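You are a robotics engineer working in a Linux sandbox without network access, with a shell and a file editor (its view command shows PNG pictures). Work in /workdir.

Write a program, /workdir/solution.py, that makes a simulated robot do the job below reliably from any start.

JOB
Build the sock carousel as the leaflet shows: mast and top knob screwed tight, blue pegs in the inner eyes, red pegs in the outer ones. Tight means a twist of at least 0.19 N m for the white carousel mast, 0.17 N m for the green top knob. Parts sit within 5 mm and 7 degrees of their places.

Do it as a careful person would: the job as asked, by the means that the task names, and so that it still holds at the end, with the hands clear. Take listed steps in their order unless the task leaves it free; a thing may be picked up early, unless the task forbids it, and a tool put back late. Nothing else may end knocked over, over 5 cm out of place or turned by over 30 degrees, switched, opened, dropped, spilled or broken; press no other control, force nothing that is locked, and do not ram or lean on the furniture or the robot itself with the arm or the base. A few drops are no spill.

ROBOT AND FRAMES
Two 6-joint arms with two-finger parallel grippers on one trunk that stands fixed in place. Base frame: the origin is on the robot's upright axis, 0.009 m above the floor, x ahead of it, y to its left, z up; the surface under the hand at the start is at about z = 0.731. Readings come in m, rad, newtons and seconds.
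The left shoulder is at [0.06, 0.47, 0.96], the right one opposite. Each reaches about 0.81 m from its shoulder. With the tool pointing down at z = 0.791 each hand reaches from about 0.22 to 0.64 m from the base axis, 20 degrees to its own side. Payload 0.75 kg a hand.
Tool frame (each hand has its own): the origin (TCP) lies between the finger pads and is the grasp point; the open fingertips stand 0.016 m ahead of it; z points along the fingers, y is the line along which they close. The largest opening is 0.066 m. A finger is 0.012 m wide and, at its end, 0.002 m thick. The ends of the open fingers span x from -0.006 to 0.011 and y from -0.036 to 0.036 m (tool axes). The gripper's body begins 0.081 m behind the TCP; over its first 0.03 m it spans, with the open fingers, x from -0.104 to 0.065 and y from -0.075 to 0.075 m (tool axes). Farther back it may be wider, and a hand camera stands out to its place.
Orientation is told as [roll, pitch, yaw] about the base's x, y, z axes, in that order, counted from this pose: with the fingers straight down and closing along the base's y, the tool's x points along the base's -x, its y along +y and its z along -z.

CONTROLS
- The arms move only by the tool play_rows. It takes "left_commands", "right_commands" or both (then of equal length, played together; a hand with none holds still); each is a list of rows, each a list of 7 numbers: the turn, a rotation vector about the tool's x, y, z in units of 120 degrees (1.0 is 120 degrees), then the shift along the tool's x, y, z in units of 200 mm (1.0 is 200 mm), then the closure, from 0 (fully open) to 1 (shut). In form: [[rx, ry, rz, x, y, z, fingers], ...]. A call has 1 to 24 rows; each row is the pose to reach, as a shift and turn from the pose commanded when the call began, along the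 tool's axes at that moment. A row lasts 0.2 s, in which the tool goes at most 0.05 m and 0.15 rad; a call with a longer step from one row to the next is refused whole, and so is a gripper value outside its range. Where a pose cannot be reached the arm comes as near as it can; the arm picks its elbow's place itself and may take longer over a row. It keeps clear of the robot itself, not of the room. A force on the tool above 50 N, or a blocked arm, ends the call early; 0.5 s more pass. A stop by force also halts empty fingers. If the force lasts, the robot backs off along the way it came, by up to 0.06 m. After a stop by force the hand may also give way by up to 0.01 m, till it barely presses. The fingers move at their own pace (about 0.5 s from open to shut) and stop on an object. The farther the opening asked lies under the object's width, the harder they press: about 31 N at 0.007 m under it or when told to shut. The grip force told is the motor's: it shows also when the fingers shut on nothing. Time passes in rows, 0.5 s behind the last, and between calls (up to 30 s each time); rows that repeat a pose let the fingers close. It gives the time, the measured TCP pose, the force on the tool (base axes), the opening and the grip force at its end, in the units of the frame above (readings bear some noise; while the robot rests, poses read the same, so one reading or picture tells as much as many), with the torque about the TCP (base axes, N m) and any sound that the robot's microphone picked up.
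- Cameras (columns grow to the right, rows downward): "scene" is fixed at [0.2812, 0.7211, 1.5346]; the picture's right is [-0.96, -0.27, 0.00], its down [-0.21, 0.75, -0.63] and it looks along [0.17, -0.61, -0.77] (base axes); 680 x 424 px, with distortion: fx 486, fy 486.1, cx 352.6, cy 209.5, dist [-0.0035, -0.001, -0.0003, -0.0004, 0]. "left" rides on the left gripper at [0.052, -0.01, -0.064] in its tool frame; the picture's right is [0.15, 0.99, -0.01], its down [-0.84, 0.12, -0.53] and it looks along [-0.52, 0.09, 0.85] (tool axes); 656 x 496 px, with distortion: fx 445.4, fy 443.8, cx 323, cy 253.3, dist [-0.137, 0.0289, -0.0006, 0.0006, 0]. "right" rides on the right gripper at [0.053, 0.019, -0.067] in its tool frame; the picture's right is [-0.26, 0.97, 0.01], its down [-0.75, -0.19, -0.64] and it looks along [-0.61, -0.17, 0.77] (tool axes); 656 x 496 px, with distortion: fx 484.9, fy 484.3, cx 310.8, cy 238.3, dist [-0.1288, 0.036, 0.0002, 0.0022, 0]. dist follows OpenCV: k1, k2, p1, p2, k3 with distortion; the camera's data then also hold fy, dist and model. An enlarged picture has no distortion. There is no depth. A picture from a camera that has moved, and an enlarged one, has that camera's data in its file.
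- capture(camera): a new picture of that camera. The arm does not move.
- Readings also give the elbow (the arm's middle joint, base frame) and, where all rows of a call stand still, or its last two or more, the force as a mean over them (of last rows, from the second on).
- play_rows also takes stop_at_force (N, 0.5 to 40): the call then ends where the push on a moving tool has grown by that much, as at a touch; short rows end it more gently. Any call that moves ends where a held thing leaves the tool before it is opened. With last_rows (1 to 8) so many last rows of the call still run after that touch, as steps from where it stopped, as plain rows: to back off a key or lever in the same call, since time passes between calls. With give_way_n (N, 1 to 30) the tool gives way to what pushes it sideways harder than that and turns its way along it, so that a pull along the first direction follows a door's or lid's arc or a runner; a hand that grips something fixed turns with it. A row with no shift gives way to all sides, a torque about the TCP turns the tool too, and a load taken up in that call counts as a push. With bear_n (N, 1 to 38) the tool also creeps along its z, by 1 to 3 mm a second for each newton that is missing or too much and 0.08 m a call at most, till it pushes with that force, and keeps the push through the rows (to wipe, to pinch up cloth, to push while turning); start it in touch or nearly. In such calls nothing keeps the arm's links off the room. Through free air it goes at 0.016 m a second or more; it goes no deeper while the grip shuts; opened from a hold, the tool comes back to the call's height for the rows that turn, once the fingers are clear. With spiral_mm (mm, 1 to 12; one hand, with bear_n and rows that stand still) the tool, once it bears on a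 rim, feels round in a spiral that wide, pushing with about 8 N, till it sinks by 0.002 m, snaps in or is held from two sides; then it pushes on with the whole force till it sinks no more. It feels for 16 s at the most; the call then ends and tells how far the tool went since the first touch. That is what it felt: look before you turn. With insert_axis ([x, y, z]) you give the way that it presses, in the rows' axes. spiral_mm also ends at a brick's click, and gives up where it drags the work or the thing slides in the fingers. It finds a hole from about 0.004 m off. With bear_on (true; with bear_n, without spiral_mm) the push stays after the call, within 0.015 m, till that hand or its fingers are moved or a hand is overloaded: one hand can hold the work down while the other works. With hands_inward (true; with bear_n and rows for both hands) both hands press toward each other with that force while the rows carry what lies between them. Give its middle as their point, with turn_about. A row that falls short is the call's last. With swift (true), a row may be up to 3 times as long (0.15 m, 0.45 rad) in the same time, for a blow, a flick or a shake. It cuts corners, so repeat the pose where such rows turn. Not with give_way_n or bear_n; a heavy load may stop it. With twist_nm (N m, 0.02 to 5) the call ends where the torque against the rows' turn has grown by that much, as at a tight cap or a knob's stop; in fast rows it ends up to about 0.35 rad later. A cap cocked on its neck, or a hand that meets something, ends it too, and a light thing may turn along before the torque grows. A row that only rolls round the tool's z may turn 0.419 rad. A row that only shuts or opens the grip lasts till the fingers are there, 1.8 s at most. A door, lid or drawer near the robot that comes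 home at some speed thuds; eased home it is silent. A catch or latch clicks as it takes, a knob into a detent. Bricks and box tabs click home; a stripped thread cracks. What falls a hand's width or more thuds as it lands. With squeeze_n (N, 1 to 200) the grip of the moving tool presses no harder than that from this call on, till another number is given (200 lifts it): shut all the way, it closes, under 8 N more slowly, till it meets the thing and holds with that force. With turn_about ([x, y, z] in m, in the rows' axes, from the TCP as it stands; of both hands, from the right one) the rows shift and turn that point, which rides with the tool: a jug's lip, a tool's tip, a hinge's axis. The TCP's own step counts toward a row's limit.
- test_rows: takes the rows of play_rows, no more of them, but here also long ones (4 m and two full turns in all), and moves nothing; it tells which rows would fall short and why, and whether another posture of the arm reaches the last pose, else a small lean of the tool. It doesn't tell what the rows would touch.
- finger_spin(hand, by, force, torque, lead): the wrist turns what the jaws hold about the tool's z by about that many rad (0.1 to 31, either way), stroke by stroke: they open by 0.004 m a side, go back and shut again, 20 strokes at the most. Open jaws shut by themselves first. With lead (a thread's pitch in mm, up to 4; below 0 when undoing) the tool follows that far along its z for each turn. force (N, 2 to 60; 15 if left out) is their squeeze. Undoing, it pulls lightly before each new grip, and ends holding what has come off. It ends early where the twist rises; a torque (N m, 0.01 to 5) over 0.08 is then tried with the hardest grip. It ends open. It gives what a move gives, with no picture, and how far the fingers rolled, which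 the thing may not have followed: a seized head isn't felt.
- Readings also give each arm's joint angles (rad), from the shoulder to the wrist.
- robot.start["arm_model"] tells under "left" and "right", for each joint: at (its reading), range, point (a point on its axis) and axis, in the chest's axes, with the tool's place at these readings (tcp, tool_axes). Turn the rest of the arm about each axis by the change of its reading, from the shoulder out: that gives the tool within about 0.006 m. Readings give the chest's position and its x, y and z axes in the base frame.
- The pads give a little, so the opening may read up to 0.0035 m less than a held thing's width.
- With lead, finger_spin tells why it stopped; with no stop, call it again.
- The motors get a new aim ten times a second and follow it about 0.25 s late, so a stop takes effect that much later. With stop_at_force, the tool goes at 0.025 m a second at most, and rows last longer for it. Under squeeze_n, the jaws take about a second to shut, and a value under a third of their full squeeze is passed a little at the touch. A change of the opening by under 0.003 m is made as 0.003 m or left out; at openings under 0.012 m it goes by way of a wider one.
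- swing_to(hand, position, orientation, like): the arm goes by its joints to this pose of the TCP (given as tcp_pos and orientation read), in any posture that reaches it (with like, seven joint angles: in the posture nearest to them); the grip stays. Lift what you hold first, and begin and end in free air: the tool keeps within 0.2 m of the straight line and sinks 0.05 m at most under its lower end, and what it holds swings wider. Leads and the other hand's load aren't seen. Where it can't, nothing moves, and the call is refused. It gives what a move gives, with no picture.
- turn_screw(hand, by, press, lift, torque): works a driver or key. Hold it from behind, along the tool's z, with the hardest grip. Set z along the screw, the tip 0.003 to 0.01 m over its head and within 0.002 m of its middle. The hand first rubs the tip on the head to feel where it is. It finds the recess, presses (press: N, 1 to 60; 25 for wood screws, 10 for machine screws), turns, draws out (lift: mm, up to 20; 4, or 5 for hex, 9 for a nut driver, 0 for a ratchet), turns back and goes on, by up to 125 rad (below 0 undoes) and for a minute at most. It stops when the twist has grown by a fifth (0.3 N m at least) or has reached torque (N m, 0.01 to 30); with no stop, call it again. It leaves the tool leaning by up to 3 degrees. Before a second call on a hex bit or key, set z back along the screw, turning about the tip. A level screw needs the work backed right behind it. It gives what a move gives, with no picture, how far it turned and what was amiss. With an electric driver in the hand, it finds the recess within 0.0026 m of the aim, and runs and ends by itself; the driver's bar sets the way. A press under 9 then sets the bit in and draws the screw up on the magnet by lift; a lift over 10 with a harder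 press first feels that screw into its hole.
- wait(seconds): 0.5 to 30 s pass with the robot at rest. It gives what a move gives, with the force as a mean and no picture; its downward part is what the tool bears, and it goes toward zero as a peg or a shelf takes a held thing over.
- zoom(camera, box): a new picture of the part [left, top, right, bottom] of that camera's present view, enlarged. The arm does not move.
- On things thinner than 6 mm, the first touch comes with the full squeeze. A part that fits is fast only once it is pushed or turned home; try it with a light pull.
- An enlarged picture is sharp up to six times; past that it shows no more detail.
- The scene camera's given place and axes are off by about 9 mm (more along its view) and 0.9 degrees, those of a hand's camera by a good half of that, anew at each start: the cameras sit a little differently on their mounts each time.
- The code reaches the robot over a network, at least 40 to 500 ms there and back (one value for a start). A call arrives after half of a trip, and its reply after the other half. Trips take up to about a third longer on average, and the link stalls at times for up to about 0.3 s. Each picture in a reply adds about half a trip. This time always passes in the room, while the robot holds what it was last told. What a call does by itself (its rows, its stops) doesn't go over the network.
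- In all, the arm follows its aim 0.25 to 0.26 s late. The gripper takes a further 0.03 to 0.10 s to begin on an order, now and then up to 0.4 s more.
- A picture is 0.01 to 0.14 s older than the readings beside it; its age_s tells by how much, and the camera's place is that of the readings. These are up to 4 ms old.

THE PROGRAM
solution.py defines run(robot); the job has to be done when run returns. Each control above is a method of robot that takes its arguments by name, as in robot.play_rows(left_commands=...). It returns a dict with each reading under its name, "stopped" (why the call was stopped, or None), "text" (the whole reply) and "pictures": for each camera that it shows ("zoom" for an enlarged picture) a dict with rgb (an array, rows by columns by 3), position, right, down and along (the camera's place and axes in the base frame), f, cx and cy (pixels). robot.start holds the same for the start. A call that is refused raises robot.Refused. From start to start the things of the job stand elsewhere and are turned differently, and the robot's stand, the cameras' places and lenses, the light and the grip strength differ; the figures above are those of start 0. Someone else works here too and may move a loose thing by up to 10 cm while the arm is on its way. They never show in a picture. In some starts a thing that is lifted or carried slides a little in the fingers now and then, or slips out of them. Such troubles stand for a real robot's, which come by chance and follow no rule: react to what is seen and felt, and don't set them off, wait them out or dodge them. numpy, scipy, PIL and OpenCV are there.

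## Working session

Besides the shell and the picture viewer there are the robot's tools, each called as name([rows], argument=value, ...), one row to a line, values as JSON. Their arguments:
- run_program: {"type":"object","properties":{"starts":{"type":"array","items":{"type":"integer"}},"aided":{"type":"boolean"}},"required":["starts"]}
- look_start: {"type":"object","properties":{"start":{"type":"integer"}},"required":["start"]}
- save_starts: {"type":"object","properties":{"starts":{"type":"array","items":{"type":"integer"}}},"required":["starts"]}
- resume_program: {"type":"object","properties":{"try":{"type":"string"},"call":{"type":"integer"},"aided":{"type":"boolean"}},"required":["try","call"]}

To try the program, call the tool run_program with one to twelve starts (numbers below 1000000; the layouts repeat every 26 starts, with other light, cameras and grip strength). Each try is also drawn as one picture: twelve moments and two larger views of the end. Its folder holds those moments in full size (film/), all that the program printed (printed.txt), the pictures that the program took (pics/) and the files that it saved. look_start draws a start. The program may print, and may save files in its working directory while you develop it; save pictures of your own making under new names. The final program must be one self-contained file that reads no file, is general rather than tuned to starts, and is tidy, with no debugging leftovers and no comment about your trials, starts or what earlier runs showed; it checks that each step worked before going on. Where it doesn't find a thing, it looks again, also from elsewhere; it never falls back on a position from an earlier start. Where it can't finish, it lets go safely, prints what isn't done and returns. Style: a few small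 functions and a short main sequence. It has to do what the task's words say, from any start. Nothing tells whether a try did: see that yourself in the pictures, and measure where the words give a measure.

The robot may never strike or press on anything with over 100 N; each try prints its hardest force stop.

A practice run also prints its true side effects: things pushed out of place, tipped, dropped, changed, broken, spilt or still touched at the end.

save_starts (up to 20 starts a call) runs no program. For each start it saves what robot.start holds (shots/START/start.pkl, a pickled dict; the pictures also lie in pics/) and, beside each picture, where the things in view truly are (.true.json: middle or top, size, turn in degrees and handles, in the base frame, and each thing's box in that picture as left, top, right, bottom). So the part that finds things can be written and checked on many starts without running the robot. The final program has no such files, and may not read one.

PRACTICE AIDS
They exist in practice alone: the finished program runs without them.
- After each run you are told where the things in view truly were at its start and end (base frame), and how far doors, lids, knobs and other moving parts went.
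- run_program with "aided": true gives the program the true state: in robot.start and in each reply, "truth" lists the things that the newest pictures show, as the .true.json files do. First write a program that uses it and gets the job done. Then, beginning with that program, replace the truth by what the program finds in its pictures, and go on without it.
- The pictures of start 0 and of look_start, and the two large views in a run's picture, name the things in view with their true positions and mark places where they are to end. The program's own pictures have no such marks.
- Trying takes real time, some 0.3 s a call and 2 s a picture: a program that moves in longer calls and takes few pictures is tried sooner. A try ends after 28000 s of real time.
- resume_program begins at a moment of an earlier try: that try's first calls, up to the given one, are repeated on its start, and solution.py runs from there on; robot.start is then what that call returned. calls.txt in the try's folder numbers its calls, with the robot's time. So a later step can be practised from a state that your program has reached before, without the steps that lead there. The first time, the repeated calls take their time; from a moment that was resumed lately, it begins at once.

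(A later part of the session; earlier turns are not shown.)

run_program(starts=[0,3,12], aided=true)

```text
start 0: the program ran to its end; ended at 1300 s after 613 calls; force stops 0; side effects: none; picture: runs/020_start0/film.png
truly, at the start (base frame, m): weighted carousel foot middle [0.466, 0.095, 0.754], turned -11.0 degrees; black thrust collar middle [0.512, 0.357, 0.74], turned 172.0 degrees; green square hub middle [0.508, 0.42, 0.749], turned 170.0 degrees; white carousel arm middle [0.302, 0.372, 0.752], turned 88.0 degrees; blue swivel peg middle [0.325, -0.081, 0.774], turned -94.0 degrees; red swivel peg middle [0.413, -0.087, 0.774], turned 24.0 degrees; white carousel arm middle [0.358, 0.401, 0.749], turned 97.0 degrees; blue swivel peg middle [0.396, -0.25, 0.77], turned -146.0 degrees; red swivel peg middle [0.41, -0.134, 0.774], turned -94.0 degrees; white carousel arm middle [0.4, 0.39, 0.752], turned -92.0 degrees; blue swivel peg middle [0.381, -0.188, 0.77], turned -131.0 degrees; red swivel peg middle [0.322, -0.128, 0.774], turned 64.0 degrees; white carousel arm middle [0.448, 0.403, 0.752], turned -79.0 degrees; blue swivel peg middle [0.315, -0.222, 0.774], turned -94.0 degrees; red swivel peg middle [0.318, -0.175, 0.774], turned 162.0 degrees; white carousel mast middle [0.484, -0.247, 0.83], turned 114.0 degrees
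truly, at the end (base frame, m): weighted carousel foot middle [0.313, 0.054, 0.754], turned -10.0 degrees; black thrust collar middle [0.512, 0.357, 0.74], turned 172.0 degrees; green square hub middle [0.508, 0.42, 0.749], turned 170.0 degrees; white carousel arm middle [0.302, 0.372, 0.752], turned 88.0 degrees; blue swivel peg middle [0.324, -0.082, 0.774], turned -95.0 degrees; red swivel peg middle [0.413, -0.087, 0.774], turned 24.0 degrees; white carousel arm middle [0.358, 0.401, 0.749], turned 97.0 degrees; blue swivel peg middle [0.396, -0.251, 0.77], turned -146.0 degrees; red swivel peg middle [0.41, -0.134, 0.774], turned -94.0 degrees; white carousel arm middle [0.4, 0.39, 0.752], turned -92.0 degrees; blue swivel peg middle [0.381, -0.188, 0.77], turned -131.0 degrees; red swivel peg middle [0.322, -0.128, 0.774], turned 64.0 degrees; white carousel arm middle [0.448, 0.403, 0.752], turned -79.0 degrees; blue swivel peg middle [0.315, -0.222, 0.774], turned -94.0 degrees; red swivel peg middle [0.318, -0.175, 0.774], turned 162.0 degrees; white carousel mast middle [0.369, -0.061, 0.756], turned -157.0 degrees
Setback: the carousel is not where it was
Setback: the carousel is not where it was
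Setback: the part slipped out of the fingers
Setback: no such part lies where it can be taken
Setback: no such part lies where it can be taken
Setback: no such part lies where it can be taken
Giving up: no such part lies where it can be taken. Not done: white mast, black collar, green hub.

start 3: the program ran to its end; ended at 1456 s after 688 calls; force stops 0; side effects: none; picture: runs/020_start3/film.png
truly, at the start (base frame, m): weighted carousel foot middle [0.467, -0.017, 0.755], turned -155.0 degrees; black thrust collar middle [0.548, 0.278, 0.74], turned 6.0 degrees; green square hub middle [0.507, 0.38, 0.75], turned 39.0 degrees; white carousel arm middle [0.311, 0.289, 0.753], turned 87.0 degrees; blue swivel peg middle [0.504, -0.172, 0.776], turned 97.0 degrees; red swivel peg middle [0.437, -0.29, 0.776], turned 67.0 degrees; white carousel arm middle [0.361, 0.241, 0.746], turned -83.0 degrees; blue swivel peg middle [0.425, -0.242, 0.776], turned -77.0 degrees; red swivel peg middle [0.516, -0.221, 0.776], turned 151.0 degrees; white carousel arm middle [0.401, 0.314, 0.753], turned -81.0 degrees; blue swivel peg middle [0.414, -0.194, 0.776], turned 153.0 degrees; red swivel peg middle [0.527, -0.269, 0.776], turned 102.0 degrees; white carousel arm middle [0.45, 0.329, 0.75], turned 112.0 degrees; blue swivel peg middle [0.448, -0.338, 0.776], turned -59.0 degrees; red swivel peg middle [0.539, -0.317, 0.776], turned -77.0 degrees; white carousel mast middle [0.496, -0.394, 0.748], turned -70.0 degrees
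truly, at the end (base frame, m): weighted carousel foot middle [0.369, 0.073, 0.755], turned -146.0 degrees; black thrust collar middle [0.548, 0.278, 0.74], turned 6.0 degrees; green square hub middle [0.507, 0.38, 0.75], turned 39.0 degrees; white carousel arm middle [0.311, 0.289, 0.753], turned 87.0 degrees; red swivel peg middle [0.437, -0.29, 0.776], turned 67.0 degrees; white carousel arm middle [0.361, 0.241, 0.746], turned -83.0 degrees; blue swivel peg middle [0.425, -0.242, 0.776], turned -77.0 degrees; white carousel arm middle [0.401, 0.314, 0.753], turned -81.0 degrees; blue swivel peg middle [0.414, -0.194, 0.776], turned 153.0 degrees; red swivel peg middle [0.527, -0.269, 0.776], turned 102.0 degrees; white carousel arm middle [0.45, 0.329, 0.75], turned 112.0 degrees; blue swivel peg middle [0.448, -0.338, 0.776], turned -59.0 degrees; red swivel peg middle [0.539, -0.317, 0.776], turned -77.0 degrees; white carousel mast middle [0.499, -0.388, 0.747], turned -69.0 degrees; green top knob middle [0.612, -0.156, 0.747], turned -34.0 degrees; carousel arm tray middle [0.422, 0.315, 0.746], turned -81.0 degrees
Setback: the carousel is not where it was
Setback: the carousel is not where it was
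Setback: the carousel is not where it was
Setback: the carousel is not where it was
Setback: the carousel is not where it was
Setback: a part is not where it was
Giving up: a part is not where it was. Not done: white mast, black collar, green hub.

start 12: the program ran to its end; ended at 1275 s after 674 calls; force stops 0; side effects: none; picture: runs/020_start12/film.png
truly, at the start (base frame, m): weighted carousel foot middle [0.531, -0.085, 0.77], turned -93.0 degrees; black thrust collar middle [0.586, 0.129, 0.755], turned -1.0 degrees; green square hub middle [0.507, -0.264, 0.765], turned -59.0 degrees; white carousel arm middle [0.355, 0.231, 0.768], turned -95.0 degrees; blue swivel peg middle [0.424, -0.382, 0.79], turned 135.0 degrees; red swivel peg middle [0.417, -0.238, 0.79], turned -87.0 degrees; white carousel arm middle [0.405, 0.226, 0.768], turned -95.0 degrees; blue swivel peg middle [0.33, -0.29, 0.79], turned -87.0 degrees; red swivel peg middle [0.42, -0.286, 0.79], turned -87.0 degrees; white carousel arm middle [0.458, 0.236, 0.764], turned 85.0 degrees; blue swivel peg middle [0.422, -0.334, 0.79], turned -148.0 degrees; red swivel peg middle [0.332, -0.338, 0.79], turned 113.0 degrees; white carousel arm middle [0.506, 0.202, 0.768], turned -119.0 degrees; blue swivel peg middle [0.334, -0.386, 0.79], turned -102.0 degrees; red swivel peg middle [0.328, -0.242, 0.79], turned 5.0 degrees; white carousel mast middle [0.487, -0.451, 0.763], turned -109.0 degrees
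truly, at the end (base frame, m): weighted carousel foot middle [0.349, -0.052, 0.77], turned -97.0 degrees; black thrust collar middle [0.586, 0.129, 0.755], turned -1.0 degrees; green square hub middle [0.507, -0.264, 0.765], turned -59.0 degrees; white carousel arm middle [0.355, 0.231, 0.768], turned -95.0 degrees; blue swivel peg middle [0.424, -0.382, 0.79], turned 135.0 degrees; red swivel peg middle [0.417, -0.238, 0.79], turned -87.0 degrees; white carousel arm middle [0.405, 0.226, 0.768], turned -95.0 degrees; blue swivel peg middle [0.33, -0.29, 0.79], turned -87.0 degrees; red swivel peg middle [0.42, -0.286, 0.79], turned -87.0 degrees; white carousel arm middle [0.458, 0.236, 0.764], turned 85.0 degrees; blue swivel peg middle [0.422, -0.334, 0.79], turned -148.0 degrees; red swivel peg middle [0.332, -0.338, 0.79], turned 113.0 degrees; white carousel arm middle [0.506, 0.202, 0.768], turned -119.0 degrees; blue swivel peg middle [0.334, -0.386, 0.79], turned -102.0 degrees; red swivel peg middle [0.328, -0.242, 0.79], turned 5.0 degrees; white carousel mast middle [0.486, -0.455, 0.762], turned -111.0 degrees
Setback: the carousel is not where it was
Setback: the carousel is not where it was
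Setback: the carousel is not where it was
Setback: the carousel is not where it was
Setback: the carousel is not where it was
Setback: a part is not where it was
Giving up: a part is not where it was. Not done: white mast, black collar, green hub.
```

```bash
cd /workdir; cut -c1-170 runs/020_start0/log.txt | head -90; echo; cut -c1-170 runs/020_start3/log.txt | head -24; tail -n 12 runs/020_start3/log.txt | cut -c1-170
```

```text
   1    2.1 NOTE play_rows None left joints allow a turn about the tool's z of: [2.967, -2.967]
   2    4.2 NOTE play_rows None right joints allow a turn about the tool's z of: [1.745, -4.189]
   2    4.2 get_bearings 
   3    9.8  NOTE play_rows None right joints allow a turn about the tool's z of: [2.967, -2.967]
   5   14.3  NOTE play_rows None left joints allow a turn about the tool's z of: [1.745, -4.363]
   8   18.7  NOTE play_rows None left joints allow a turn about the tool's z of: [1.396, -4.538]
  11   25.4  NOTE play_rows None left joints allow a turn about the tool's z of: [0.873, -5.061]
  14   31.5  NOTE play_rows None left joints allow a turn about the tool's z of: [1.92, -4.014]
  17   35.9  NOTE play_rows None left joints allow a turn about the tool's z of: [1.92, -4.014]
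  20   41.8  NOTE play_rows None left joints allow a turn about the tool's z of: [3.142, -2.967]
  23   45.5  NOTE play_rows None left joints allow a turn about the tool's z of: [3.316, -2.618]
  26   49.9  NOTE play_rows None left joints allow a turn about the tool's z of: [3.84, -2.094]
  29   54.8  NOTE play_rows None left joints allow a turn about the tool's z of: [4.363, -1.571]
  32   59.6  NOTE play_rows None left joints allow a turn about the tool's z of: [3.665, -2.443]
  35   66.5  NOTE play_rows None left joints allow a turn about the tool's z of: [5.061, -0.873]
  38   70.4  NOTE play_rows None left joints allow a turn about the tool's z of: [5.236, -0.698]
  41   77.3  NOTE play_rows None left joints allow a turn about the tool's z of: [3.142, -2.967]
  42   78.9  NOTE play_rows None left joints allow a turn about the tool's z of: [2.967, -2.967]
  44   83.8  NOTE play_rows None right joints allow a turn about the tool's z of: [4.363, -1.745]
  47   88.1  NOTE play_rows None right joints allow a turn about the tool's z of: [4.538, -1.396]
  50   95.0  NOTE play_rows None right joints allow a turn about the tool's z of: [5.061, -0.873]
  53  101.1  NOTE play_rows None right joints allow a turn about the tool's z of: [4.014, -1.92]
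  56  105.6  NOTE play_rows None right joints allow a turn about the tool's z of: [4.014, -1.92]
  59  111.5  NOTE play_rows None right joints allow a turn about the tool's z of: [2.967, -3.142]
  62  115.5  NOTE play_rows None right joints allow a turn about the tool's z of: [2.618, -3.316]
  65  120.0  NOTE play_rows None right joints allow a turn about the tool's z of: [2.094, -3.84]
  68  124.8  NOTE play_rows None right joints allow a turn about the tool's z of: [1.571, -4.363]
  71  129.4  NOTE play_rows None right joints allow a turn about the tool's z of: [2.443, -3.665]
  74  136.2  NOTE play_rows None right joints allow a turn about the tool's z of: [0.873, -5.061]
  77  140.1  NOTE play_rows None right joints allow a turn about the tool's z of: [0.698, -5.236]
  79  141.0 get_bearings -> foot (468.5 88.4 731.2) scale 0.978 MAST(482.0 -253.5 798.7)/0/0.79 COLLAR(516.2 350.0 738.1)/1/0.85 HUB(511.6 411.9 747.0)/0/0.79 ARM(403.9 3
  79  141.0 advance CKPT white mast real 226
  79  141.0  best_stand -> (468.5 88.4 731.2) -> (315.0 48.0 731.2) gain 5.81
  79  141.0  approach FOOT left cost 0.1 at (469.4 87.4 775.9) tilt 10 q[-0.75  0.84  1.24 -0.01  0.9   0.04]
  80  176.9   NOTE play_rows None right joints allow a turn about the tool's z of: [2.967, -2.967]
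  81  178.4   NOTE play_rows None right joints allow a turn about the tool's z of: [2.967, -2.967]
  83  184.6   NOTE play_rows None left joints allow a turn about the tool's z of: [2.967, -2.967]
  85  185.5   fit FOOT  0.99 (0.5 -0.0 0.1) <0.0 0.0 -0.1> err(3.0 -6.7 -0.2)
  85  185.5   fit FOOT  0.99 (0.0 -0.0 0.0) <0.0 0.1 -0.0> err(3.0 -6.7 -0.2)
  86  187.6   NOTE play_rows None left joints allow a turn about the tool's z of: [2.967, -2.967]
  87  187.6   fit FOOT  0.99 (-0.1 -0.0 -0.1) <0.0 0.0 -0.2> err(2.9 -6.7 -0.4)
  87  187.6   fit FOOT  0.99 (0.0 -0.0 0.0) <0.1 0.1 -0.0> err(2.9 -6.7 -0.3)
  88  189.1   NOTE play_rows None left joints allow a turn about the tool's z of: [2.967, -2.967]
  89  190.1   NOTE play_rows None left joints allow a turn about the tool's z of: [2.967, -2.967]
  90  191.4   NOTE play_rows None left joints allow a turn about the tool's z of: [2.967, -2.967]
  90  191.4  approach -> F[-11.4  10.1   3. ] T[0.23 0.14 0.  ] gap 43.0
  91  192.6   NOTE play_rows None left joints allow a turn about the tool's z of: [2.967, -2.967]
  91  192.6  shut_on -> w 31.3 F[-11.8  11.5   2.7] T[-0.42  0.29 -0.05] gap 30.7
  92  193.9  NOTE play_rows None left joints allow a turn about the tool's z of: [2.967, -2.967]
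  93  195.3  NOTE play_rows None left joints allow a turn about the tool's z of: [2.967, -2.967]
  94  196.7  NOTE play_rows None left joints allow a turn about the tool's z of: [2.967, -2.967]
  95  198.0  NOTE play_rows None left joints allow a turn about the tool's z of: [2.967, -2.967]
  96  199.4  NOTE play_rows None left joints allow a turn about the tool's z of: [3.142, -2.967]
  97  200.7  NOTE play_rows None left joints allow a turn about the tool's z of: [3.142, -2.793]
  98  202.1  NOTE play_rows None left joints allow a turn about the tool's z of: [3.142, -2.793]
  99  203.4  NOTE play_rows None left joints allow a turn about the tool's z of: [3.142, -2.793]
 100  204.8  NOTE play_rows None left joints allow a turn about the tool's z of: [3.316, -2.793]
 101  206.1  NOTE play_rows None left joints allow a turn about the tool's z of: [3.316, -2.793]
 102  207.4  NOTE play_rows None left joints allow a turn about the tool's z of: [3.316, -2.618]
 103  208.8  NOTE play_rows None left joints allow a turn about the tool's z of: [3.316, -2.618]
 104  210.1  NOTE play_rows None left joints allow a turn about the tool's z of: [3.316, -2.618]
 105  211.4  NOTE play_rows None left joints allow a turn about the tool's z of: [3.316, -2.618]
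 106  212.8  NOTE play_rows None left joints allow a turn about the tool's z of: [3.316, -2.618]
 107  213.9  NOTE play_rows None left joints allow a turn about the tool's z of: [3.316, -2.618]
 108  215.1  NOTE play_rows None left joints allow a turn about the tool's z of: [3.316, -2.618]
 109  216.8  NOTE play_rows None left joints allow a turn about the tool's z of: [3.316, -2.618]
 110  216.8  fit FOOT  1.00 (2.1 -1.3 0.6) <0.0 0.0 0.1> err(2.4 -5.6 0.3)
 110  216.8  fit FOOT  1.00 (0.0 0.0 0.0) <0.0 0.1 0.0> err(2.4 -5.6 0.3)
 110  216.8  approach MAST right cost 0.2 at (481.2 -253.2 877.3) tilt 18 q[ 0.47  0.34  1.78  0.02  0.71 -0.07]
 111  222.8   NOTE play_rows None left joints allow a turn about the tool's z of: [2.967, -2.967]
 113  227.5   NOTE play_rows None right joints allow a turn about the tool's z of: [3.142, -2.793]
 115  228.4   fit MAST  0.99 (-1.3 -0.1 -0.4) <-0.3 1.3 0.0> err(-3.0 -6.1 -1.3)
 116  230.7   NOTE play_rows None right joints allow a turn about the tool's z of: [3.142, -2.793]
 117  230.7   fit MAST  0.99 (1.1 0.8 -0.1) <0.2 -0.7 -0.2> err(-2.3 -5.4 -1.4)
 118  232.1   NOTE play_rows None right joints allow a turn about the tool's z of: [3.142, -2.793]
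 119  233.4   NOTE play_rows None right joints allow a turn about the tool's z of: [3.142, -2.793]
 120  234.4   NOTE play_rows None right joints allow a turn about the tool's z of: [3.142, -2.793]
 120  234.4  approach -> F[2.3 1.1 4.5] T[-0.13  0.35 -0.01] gap 44.9
 121  235.6   NOTE play_rows None right joints allow a turn about the tool's z of: [3.142, -2.793]
 121  235.6  shut_on -> w 33.3 F[-2.  -1.1  2.3] T[ 0.2  -0.24 -0.04] gap 32.1
 122  238.1  NOTE play_rows None right joints allow a turn about the tool's z of: [3.142, -2.793]
 123  238.1  fit MAST  0.95 (1.0 0.2 0.1) <0.6 -0.6 0.8> err(-1.4 -5.2 -1.8)
 123  238.1  put_on 
 124  244.5   NOTE play_rows None right joints allow a turn about the tool's z of: [2.967, -2.967]
 125  247.3   NOTE play_rows None right joints allow a turn about the tool's z of: [2.967, -2.967]
 126  248.2   line_up right cost 0.0 at (314.6 47.9 911.0) tilt 17 q[ 1.13  0.64  1.15 -0.04  1.06  0.11] nudge(0.0 0.0 0.0)
 127  248.2    fit MAST  0.80 (-1.3 -2.7 -0.3) <-2.0 0.8 -0.3> err(2.2 -3.7 -2.3)
 127  248.2    fit FOOT  0.00 (0.0 0.0 0.0) <0.0 -0.0 0.0> err(2.4 -5.6 0.3)
 127  248.2    fit FOOT  0.00 (0.0 0.0 0.0) <0.0 -0.0 0.0> err(2.4 -5.6 0.3)
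 127  248.2    fit FOOT  0.00 (0.0 0.0 0.0) <0.0 -0.0 0.0> err(2.4 -5.6 0.3)

   1    2.2 NOTE play_rows None left joints allow a turn about the tool's z of: [3.665, -2.269]
   2    4.3 NOTE play_rows None right joints allow a turn about the tool's z of: [2.094, -4.014]
   2    4.3 get_bearings 
   3    8.8  NOTE play_rows None right joints allow a turn about the tool's z of: [2.967, -2.967]
   5   13.2  NOTE play_rows None left joints allow a turn about the tool's z of: [1.745, -4.363]
   8   17.2  NOTE play_rows None left joints allow a turn about the tool's z of: [1.396, -4.538]
  11   23.6  NOTE play_rows None left joints allow a turn about the tool's z of: [0.873, -5.061]
  14   29.5  NOTE play_rows None left joints allow a turn about the tool's z of: [1.92, -4.014]
  17   33.7  NOTE play_rows None left joints allow a turn about the tool's z of: [1.92, -4.014]
  20   39.4  NOTE play_rows None left joints allow a turn about the tool's z of: [3.142, -2.967]
  23   42.8  NOTE play_rows None left joints allow a turn about the tool's z of: [3.316, -2.618]
  26   47.0  NOTE play_rows None left joints allow a turn about the tool's z of: [3.84, -2.094]
  29   51.7  NOTE play_rows None left joints allow a turn about the tool's z of: [4.363, -1.571]
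  32   55.9  NOTE play_rows None left joints allow a turn about the tool's z of: [3.665, -2.443]
  35   62.6  NOTE play_rows None left joints allow a turn about the tool's z of: [5.061, -0.873]
  38   66.2  NOTE play_rows None left joints allow a turn about the tool's z of: [5.236, -0.698]
  41   72.8  NOTE play_rows None left joints allow a turn about the tool's z of: [3.142, -2.967]
  42   74.3  NOTE play_rows None left joints allow a turn about the tool's z of: [2.967, -2.967]
  44   79.1  NOTE play_rows None right joints allow a turn about the tool's z of: [4.363, -1.745]
  47   83.1  NOTE play_rows None right joints allow a turn about the tool's z of: [4.538, -1.396]
  50   89.6  NOTE play_rows None right joints allow a turn about the tool's z of: [5.061, -0.873]
  53   95.4  NOTE play_rows None right joints allow a turn about the tool's z of: [4.014, -1.92]
  56   99.6  NOTE play_rows None right joints allow a turn about the tool's z of: [4.014, -1.92]
  59  105.3  NOTE play_rows None right joints allow a turn about the tool's z of: [2.967, -3.142]
 678 1438.5    NOTE play_rows None right joints allow a turn about the tool's z of: [0.524, -5.411] stops so far: 1
 679 1439.8    NOTE play_rows None right joints allow a turn about the tool's z of: [0.524, -5.411] stops so far: 1
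 680 1441.1    NOTE play_rows None right joints allow a turn about the tool's z of: [0.698, -5.411] stops so far: 1
 681 1442.3    NOTE play_rows None right joints allow a turn about the tool's z of: [0.698, -5.411] stops so far: 1
 682 1443.4    NOTE play_rows None right joints allow a turn about the tool's z of: [0.698, -5.411] stops so far: 1
 682 1443.4   lower -> left 4.9 off(1.1 0.3 5.9) <0.2 -0.4 0.4> F[-10.1  -0.6  11.4] T[ 0.07 -0.03  0.04] gap 24.6
 683 1444.5   NOTE play_rows None right joints allow a turn about the tool's z of: [0.698, -5.411] stops so far: 1
 684 1445.6   NOTE play_rows None right joints allow a turn about the tool's z of: [0.698, -5.411] stops so far: 1
 685 1447.3   NOTE play_rows None right joints allow a turn about the tool's z of: [0.524, -5.411] stops so far: 1
 686 1452.8 NOTE play_rows None right joints allow a turn about the tool's z of: [2.618, -3.316] stops so far: 1
 687 1454.8 NOTE play_rows None right joints allow a turn about the tool's z of: [2.967, -2.967] stops so far: 1
 688 1455.7 END real 1925
```

```bash
cd /workdir && wc -l src/*.py dev/*.py
```

```text
   130 src/10_geometry.py
    63 src/20_picture.py
   132 src/30_shapes.py
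    39 src/32_parts.py
    38 src/33_job.py
    76 src/35_fit.py
    94 src/40_calibrate.py
   157 src/45_find.py
   127 src/50_hand.py
   115 src/55_bench.py
   118 src/60_stock.py
   125 src/65_plan.py
   224 src/70_act.py
    73 src/90_main.py
    84 dev/cal0.py
    44 dev/dims.py
    47 dev/grav.py
    32 dev/hand0.py
    44 dev/kin.py
    67 dev/lib.py
     4 dev/lib0.py
    42 dev/mock.py
    24 dev/models.py
    48 dev/sfm.py
    93 dev/tracer.py
  2040 total
```

```bash
cd /workdir && cat src/10_geometry.py src/20_picture.py src/30_shapes.py
```

```text
"""Builds the sock carousel: mast, collar, hub, four arms, knob, blue pegs, red pegs.

The arms first calibrate themselves from their own pictures. Every part is then found by its
colour, measured by fitting its shape to close pictures, and checked once it has been put on.
"""
import contextlib
import copy
import itertools
from collections import namedtuple

import cv2
import numpy as np
from scipy import ndimage, sparse
from scipy.optimize import least_squares
from scipy.sparse.csgraph import connected_components
from scipy.spatial.distance import cdist
from scipy.spatial.transform import Rotation

# ---------------------------------------------------------------- geometry

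MM = 0.001
DEG = np.pi / 180
X, Y, Z = np.eye(3)
DOWN = np.diag([-1.0, 1.0, -1.0])
inv, norm = np.linalg.inv, np.linalg.norm
random = np.random.default_rng(0)


class Failed(Exception):
    """A step did not work."""


def unit(v):
    return v / np.maximum(norm(v, axis=-1, keepdims=True), 1e-12)


def rot(vectors):
    vectors = np.array(vectors, float)
    return Rotation.from_rotvec(vectors.reshape(-1, 3)).as_matrix().reshape(vectors.shape + (3,))


def rotvec(poses):
    return Rotation.from_matrix(poses[..., :3, :3]).as_rotvec()


def frame(axes=np.eye(3), origin=(0, 0, 0)):
    pose = np.zeros(np.broadcast_shapes(np.shape(axes)[:-2], np.shape(origin)[:-1]) + (4, 4))
    pose[..., :3, :3], pose[..., :3, 3], pose[..., 3, 3] = axes, origin, 1
    return pose


def shift(vectors):
    return frame(origin=vectors)


def turn(axis, angles):
    return frame(rot(np.multiply.outer(angles, axis)))


def about(point, motion):
    return shift(point) @ motion @ shift(-point)


def apply(poses, points):
    if np.ndim(points) == 1:
        return poses[..., :3, :3] @ points + poses[..., :3, 3]
    return points @ poses[..., :3, :3].swapaxes(-1, -2) + poses[..., None, :3, 3]


def heading(vectors):
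    return np.arctan2(vectors[..., 1], vectors[..., 0])


def wrap(angle, period=2 * np.pi):
    return (angle + period / 2) % period - period / 2


def angle_between(a, b):
    return np.arctan2(norm(np.cross(a, b), axis=-1), np.sum(a * b, -1))


def blend(a, b, shares):
    step = inv(a) @ b
    return a @ shift(np.multiply.outer(shares, step[:3, 3])) @ turn(rotvec(step), shares)


def combinations(*choices):
    return [grid.ravel() for grid in np.meshgrid(*choices, indexing="ij")]


# ---------------------------------------------------------------- the arms' kinematics

SHOULDER = {"left": np.array([0.06, 0.47, 0.96]), "right": np.array([0.06, -0.47, 0.96])}
MIRROR = {"left": np.array([-1, 1, 1, -1, 1, -1]), "right": np.ones(6)}
JOINT_AXES = np.array([Z, Y, Y, Z, Y, Z])
LINKS = np.array([0 * Z, [0.05955, 0, 0.3], 0.3 * Z, 0 * Z, 0 * Z, 0.1998 * Z])
JOINT_MIN = np.array([-1.6, -1.2, 0.42, -2.8, 0.2, -2.9])
JOINT_MAX = np.array([1.6, 1.18, 2.95, 2.8, 2.13, 2.9])


def chain(side, q):
    """The frames at the far ends of an arm's six links."""
    frames = [shift(SHOULDER[side])]
    for axis, link, angles in zip(JOINT_AXES, LINKS, np.moveaxis(q, -1, 0)):
        frames.append(frames[-1] @ turn(axis, angles) @ shift(link))
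    return frames[1:]


def forward(side, q):
    return chain(side, q)[-1]


def inverse(side, poses):
    """Elbow-up joint angles; for a pose out of reach the elbow comes out straight."""
    wrist = apply(poses, -LINKS[5]) - SHOULDER[side]
    out, up, span, upper = norm(wrist[..., :2], axis=-1), wrist[..., 2], norm(wrist, axis=-1), norm(LINKS[1])
    cosine = (upper ** 2 + span ** 2 - LINKS[2, 2] ** 2) / (2 * upper * span)
    lean = np.arctan2(out, up) - np.arccos(np.clip(cosine, -1, 1))
    fore = np.arctan2(out - upper * np.sin(lean), up - upper * np.cos(lean))
    hand = (turn(Y, -fore) @ turn(Z, -heading(wrist)) @ poses)[..., :3, :3]
    lean = lean - np.arctan2(LINKS[1, 0], LINKS[1, 2])
    return np.stack([heading(wrist), lean, fore - lean, heading(hand[..., 2]), angle_between(hand[..., 2], Z),
                     np.arctan2(hand[..., 2, 1], -hand[..., 2, 0])], -1)


def joint_room(q):
    """How far the joints are from their nearest limit."""
    return np.minimum(q - JOINT_MIN, JOINT_MAX - q).min(-1)


# ---------------------------------------------------------------- pictures

def ramp(value, low, high):
    return np.clip((value - low) / (high - low), 0, 1)


def chroma(rgb):
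    return np.diff(np.log(rgb.astype(np.float32) + 8), axis=-1)


def sample(image, pixels):
    """The image's values at a 2-D array of pixel positions."""
    return cv2.remap(image, pixels.astype(np.float32), None, cv2.INTER_LINEAR, borderMode=cv2.BORDER_REPLICATE)


class Picture:
    """A hand camera's picture, free of distortion, with the readings it was taken at."""

    def __init__(self, hand, data):
        self.hand, self.joints, self.gap = hand, hand.motor_joints(), hand.gap
        self.lens = np.array([[data["f"], 0, data["cx"]], [0, data.get("fy", data["f"]), data["cy"]], [0, 0, 1]])
        self.rgb = np.ascontiguousarray(data["rgb"])
        if np.any(data.get("dist", 0)):
            self.rgb = cv2.undistort(self.rgb, self.lens, np.array(data["dist"], float))
        self.size = np.array(self.rgb.shape[1::-1])
        self.place()

    def place(self):
        self.tool = forward(self.hand.side, self.joints + self.hand.offsets)
        self.camera = self.tool @ self.hand.mount
        self.covers = fingers(self.tool, self.gap - 1.5 * MM)

    def project(self, points):
        image = apply(inv(self.camera), points) @ self.lens.T
        return image[..., :2] / np.maximum(image[..., 2:], 1e-3)

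    def shows(self, points, border=3):
        pixels = self.project(points)
        return np.all((pixels > border) & (pixels < self.size - 1 - border), axis=-1)

    def unhidden(self):
        """1 where the hand's own fingers are not in the way."""
        mask = np.ones(self.rgb.shape[:2], np.uint8)
        for body in self.covers:
            edges = body.to_world(body.shape.edges[:, 0])
            pixels = self.project(np.r_[edges, edges - 15 * MM * body.axis])
            cv2.fillConvexPoly(mask, cv2.convexHull(pixels[abs(pixels).max(1) < 3e4].astype(np.int32)), 0)
        return cv2.erode(mask, np.ones((9, 9))).astype(np.float32)

    def likeness(self, colour, rgb):
        """From 0 to 1: how much these pixel values look like that colour."""
        green, blue = np.moveaxis(chroma(rgb) - self.hand.colour_cast, -1, 0)
        if colour == "red":
            return ramp(-green, 0.6, 0.85)
        if colour == "blue":
            return ramp(blue, 0.1, 0.3) * ramp(green, -0.05, 0.1)
        if colour == "green":
            return ramp(green, 0.05, 0.25) * ramp(-blue, -0.08, 0.04)
        if colour == "white":
            return ramp(np.hypot(green, 0.6 * blue), 0.22, 0.12) * ramp(rgb[..., 1] * 1.0, 90, 140)
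        return ramp(rgb.max(-1) * 1.0, 120, 80) * ramp(np.hypot(green, 0.6 * blue), 0.3, 0.18)


# ---------------------------------------------------------------- shapes

class Loft:
    """A solid, or a hole, through rounded rectangles stacked along z.

    A section is (z, corner radius, half length, half width, centre x, centre y) in mm.
    """

    def __init__(self, *sections, hole=False, coloured=True):
        self.sections = np.array([np.pad(s, (0, 6 - len(s))) for s in sections], float) * MM
        self.hole, self.coloured = hole, coloured
        z, radius, length, width, x, y = self.sections.T[:, :, None]
        steps = 2 if not radius.any() else 4 if length.any() else 17
        angle = (np.arange(4)[:, None] + np.linspace(0, 1, steps)).ravel() * np.pi / 2
        rings = np.stack([x + radius * np.cos(angle) + length * np.repeat([1, -1, -1, 1], steps),
                          y + radius * np.sin(angle) + width * np.repeat([1, 1, -1, -1], steps),
                          z + 0 * angle], -1)
        self.rings = rings[:, norm(rings - np.roll(rings, 1, 1), axis=2).max(0) > 1e-9]

    def distance(self, points):
        """About the distance from the surface, below 0 inside."""
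        heights, z = self.sections[:, 0], points[..., 2]
        radius, length, width, x, y = (np.interp(z, heights, c) if np.ptp(c) else c[0] for c in self.sections.T[1:])
        dx, dy = abs(points[..., 0] - x) - length, abs(points[..., 1] - y) - width
        side = np.hypot(np.maximum(dx, 0), np.maximum(dy, 0)) + np.minimum(np.maximum(dx, dy), 0) - radius
        return np.maximum(side, np.maximum(heights[0] - z, z - heights[-1]) - self.hole * MM)

    def edges(self):
        """Rows of (point, tangent, one face's normal, the other face's normal) along the mesh's edges."""
        rings, ahead = self.rings, np.roll(self.rings, -1, 1)
        normals = unit(np.cross(ahead[1:] - rings[:-1], rings[1:] - ahead[:-1])) * (-1 if self.hole else 1)
        cap = np.broadcast_to(Z, (1,) + rings.shape[1:])
        around = np.stack([rings, ahead - rings, np.r_[-cap, normals], np.r_[normals, cap]], 2)
        along = np.stack([rings[:-1], np.diff(rings, axis=0), np.roll(normals, 1, 1), normals], 2)
        edges = np.r_[around.reshape(-1, 4, 3), along.reshape(-1, 4, 3)]
        counts = np.ceil(norm(edges[:, 1], axis=1) / (1.5 * MM) - 1e-3).astype(int)
        edges = np.repeat(edges, counts, axis=0)
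        edges[:, 0] += edges[:, 1] * np.concatenate([(np.arange(n) + 0.5) / n for n in counts if n])[:, None]
        edges[:, 1] = unit(edges[:, 1])
        return edges


class Shape:
    """Solids less holes, at their nominal size."""

    def __init__(self, *lofts):
        self.lofts = lofts
        edges = [loft.edges() for loft in lofts]
        owner = np.repeat(np.arange(len(lofts)), [len(e) for e in edges])
        edges = np.vstack(edges)
        outward = 0.2 * MM * unit(edges[:, 2] + edges[:, 3])
        exposed = (self.distance(edges[:, 0] + outward) > 0) & (self.distance(edges[:, 0] - outward) < 0)
        self.edges = edges[exposed]
        self.coloured = np.array([loft.coloured for loft in lofts])[owner[exposed]]
        self.low, self.high = self.edges[:, 0].min(0), self.edges[:, 0].max(0)
        points = random.uniform(self.low - 9 * MM, self.high + 9 * MM, (6000, 3))
        depth = self.distance(points)
        coloured = np.min([loft.distance(points) for loft in lofts if loft.coloured], 0) < 0
        self.inside = points[(depth < -MM) & coloured][:100]
        self.around = points[(depth > 3 * MM) & (depth < 8 * MM)][:100]
        self.core = self.inside.mean(0)

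    def distance(self, points):
        distance = np.min([loft.distance(points) for loft in self.lofts if not loft.hole], 0)
        return np.max([distance] + [-loft.distance(points) for loft in self.lofts if loft.hole], 0)

    def blocks(self, starts, steps):
        """Which of the segments from starts to starts + steps pass through the shape."""
        bounds = (np.array([self.low, self.high])[:, None] - starts) / (steps + 1e-12)
        enter, leave = np.maximum(bounds.min(0).max(1), 0), np.minimum(bounds.max(0).min(1), 1)
        blocked = enter < leave
        if blocked.any():
            shares = np.linspace(enter[blocked], leave[blocked], 48, axis=1)[..., None]
            blocked[blocked] = (self.distance(starts[blocked, None] + shares * steps[blocked, None]) < -0.12 * MM).any(1)
        return blocked


class Body:
    """A shape of some colour and scale at a pose in the base frame."""

    def __init__(self, shape, colour, pose, scale=1.0):
        self.shape, self.colour, self.pose, self.scale = shape, colour, pose, scale
        self.share = 0.0

    def point(self, x=0.0, y=0.0, z=0.0):
        return self.to_world(np.array([x, y, z]) * MM)

    def to_world(self, points):
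        return apply(self.pose, points * self.scale)

    def to_local(self, points):
        return apply(inv(self.pose), points) / self.scale

    def place(self, poses):
        """Poses given on the shape, in the base frame."""
        return self.pose @ frame(poses[..., :3, :3], poses[..., :3, 3] * self.scale)

    def at(self, pose):
        return Body(self.shape, self.colour, pose, self.scale)

    @property
    def core(self):
        return self.to_world(self.shape.core)

    @property
    def upright(self):
        return self.axis[2] > 0.95

    @property
    def axis(self):
        return self.pose[:3, 2]

    @property
    def yaw(self):
        return heading(self.pose[:3, 0])

    def distance(self, points):
        return self.shape.distance(self.to_local(points)) * self.scale

    def overlaps(self, other):
        return np.mean(other.distance(self.to_world(self.shape.inside)) < 0) > 0.15

    def blocks(self, starts, ends):
        starts = self.to_local(starts)
        return self.shape.blocks(starts, self.to_local(ends) - starts)


def displace(bodies, motion):
    for body in bodies:
        body.pose = motion @ body.pose
```

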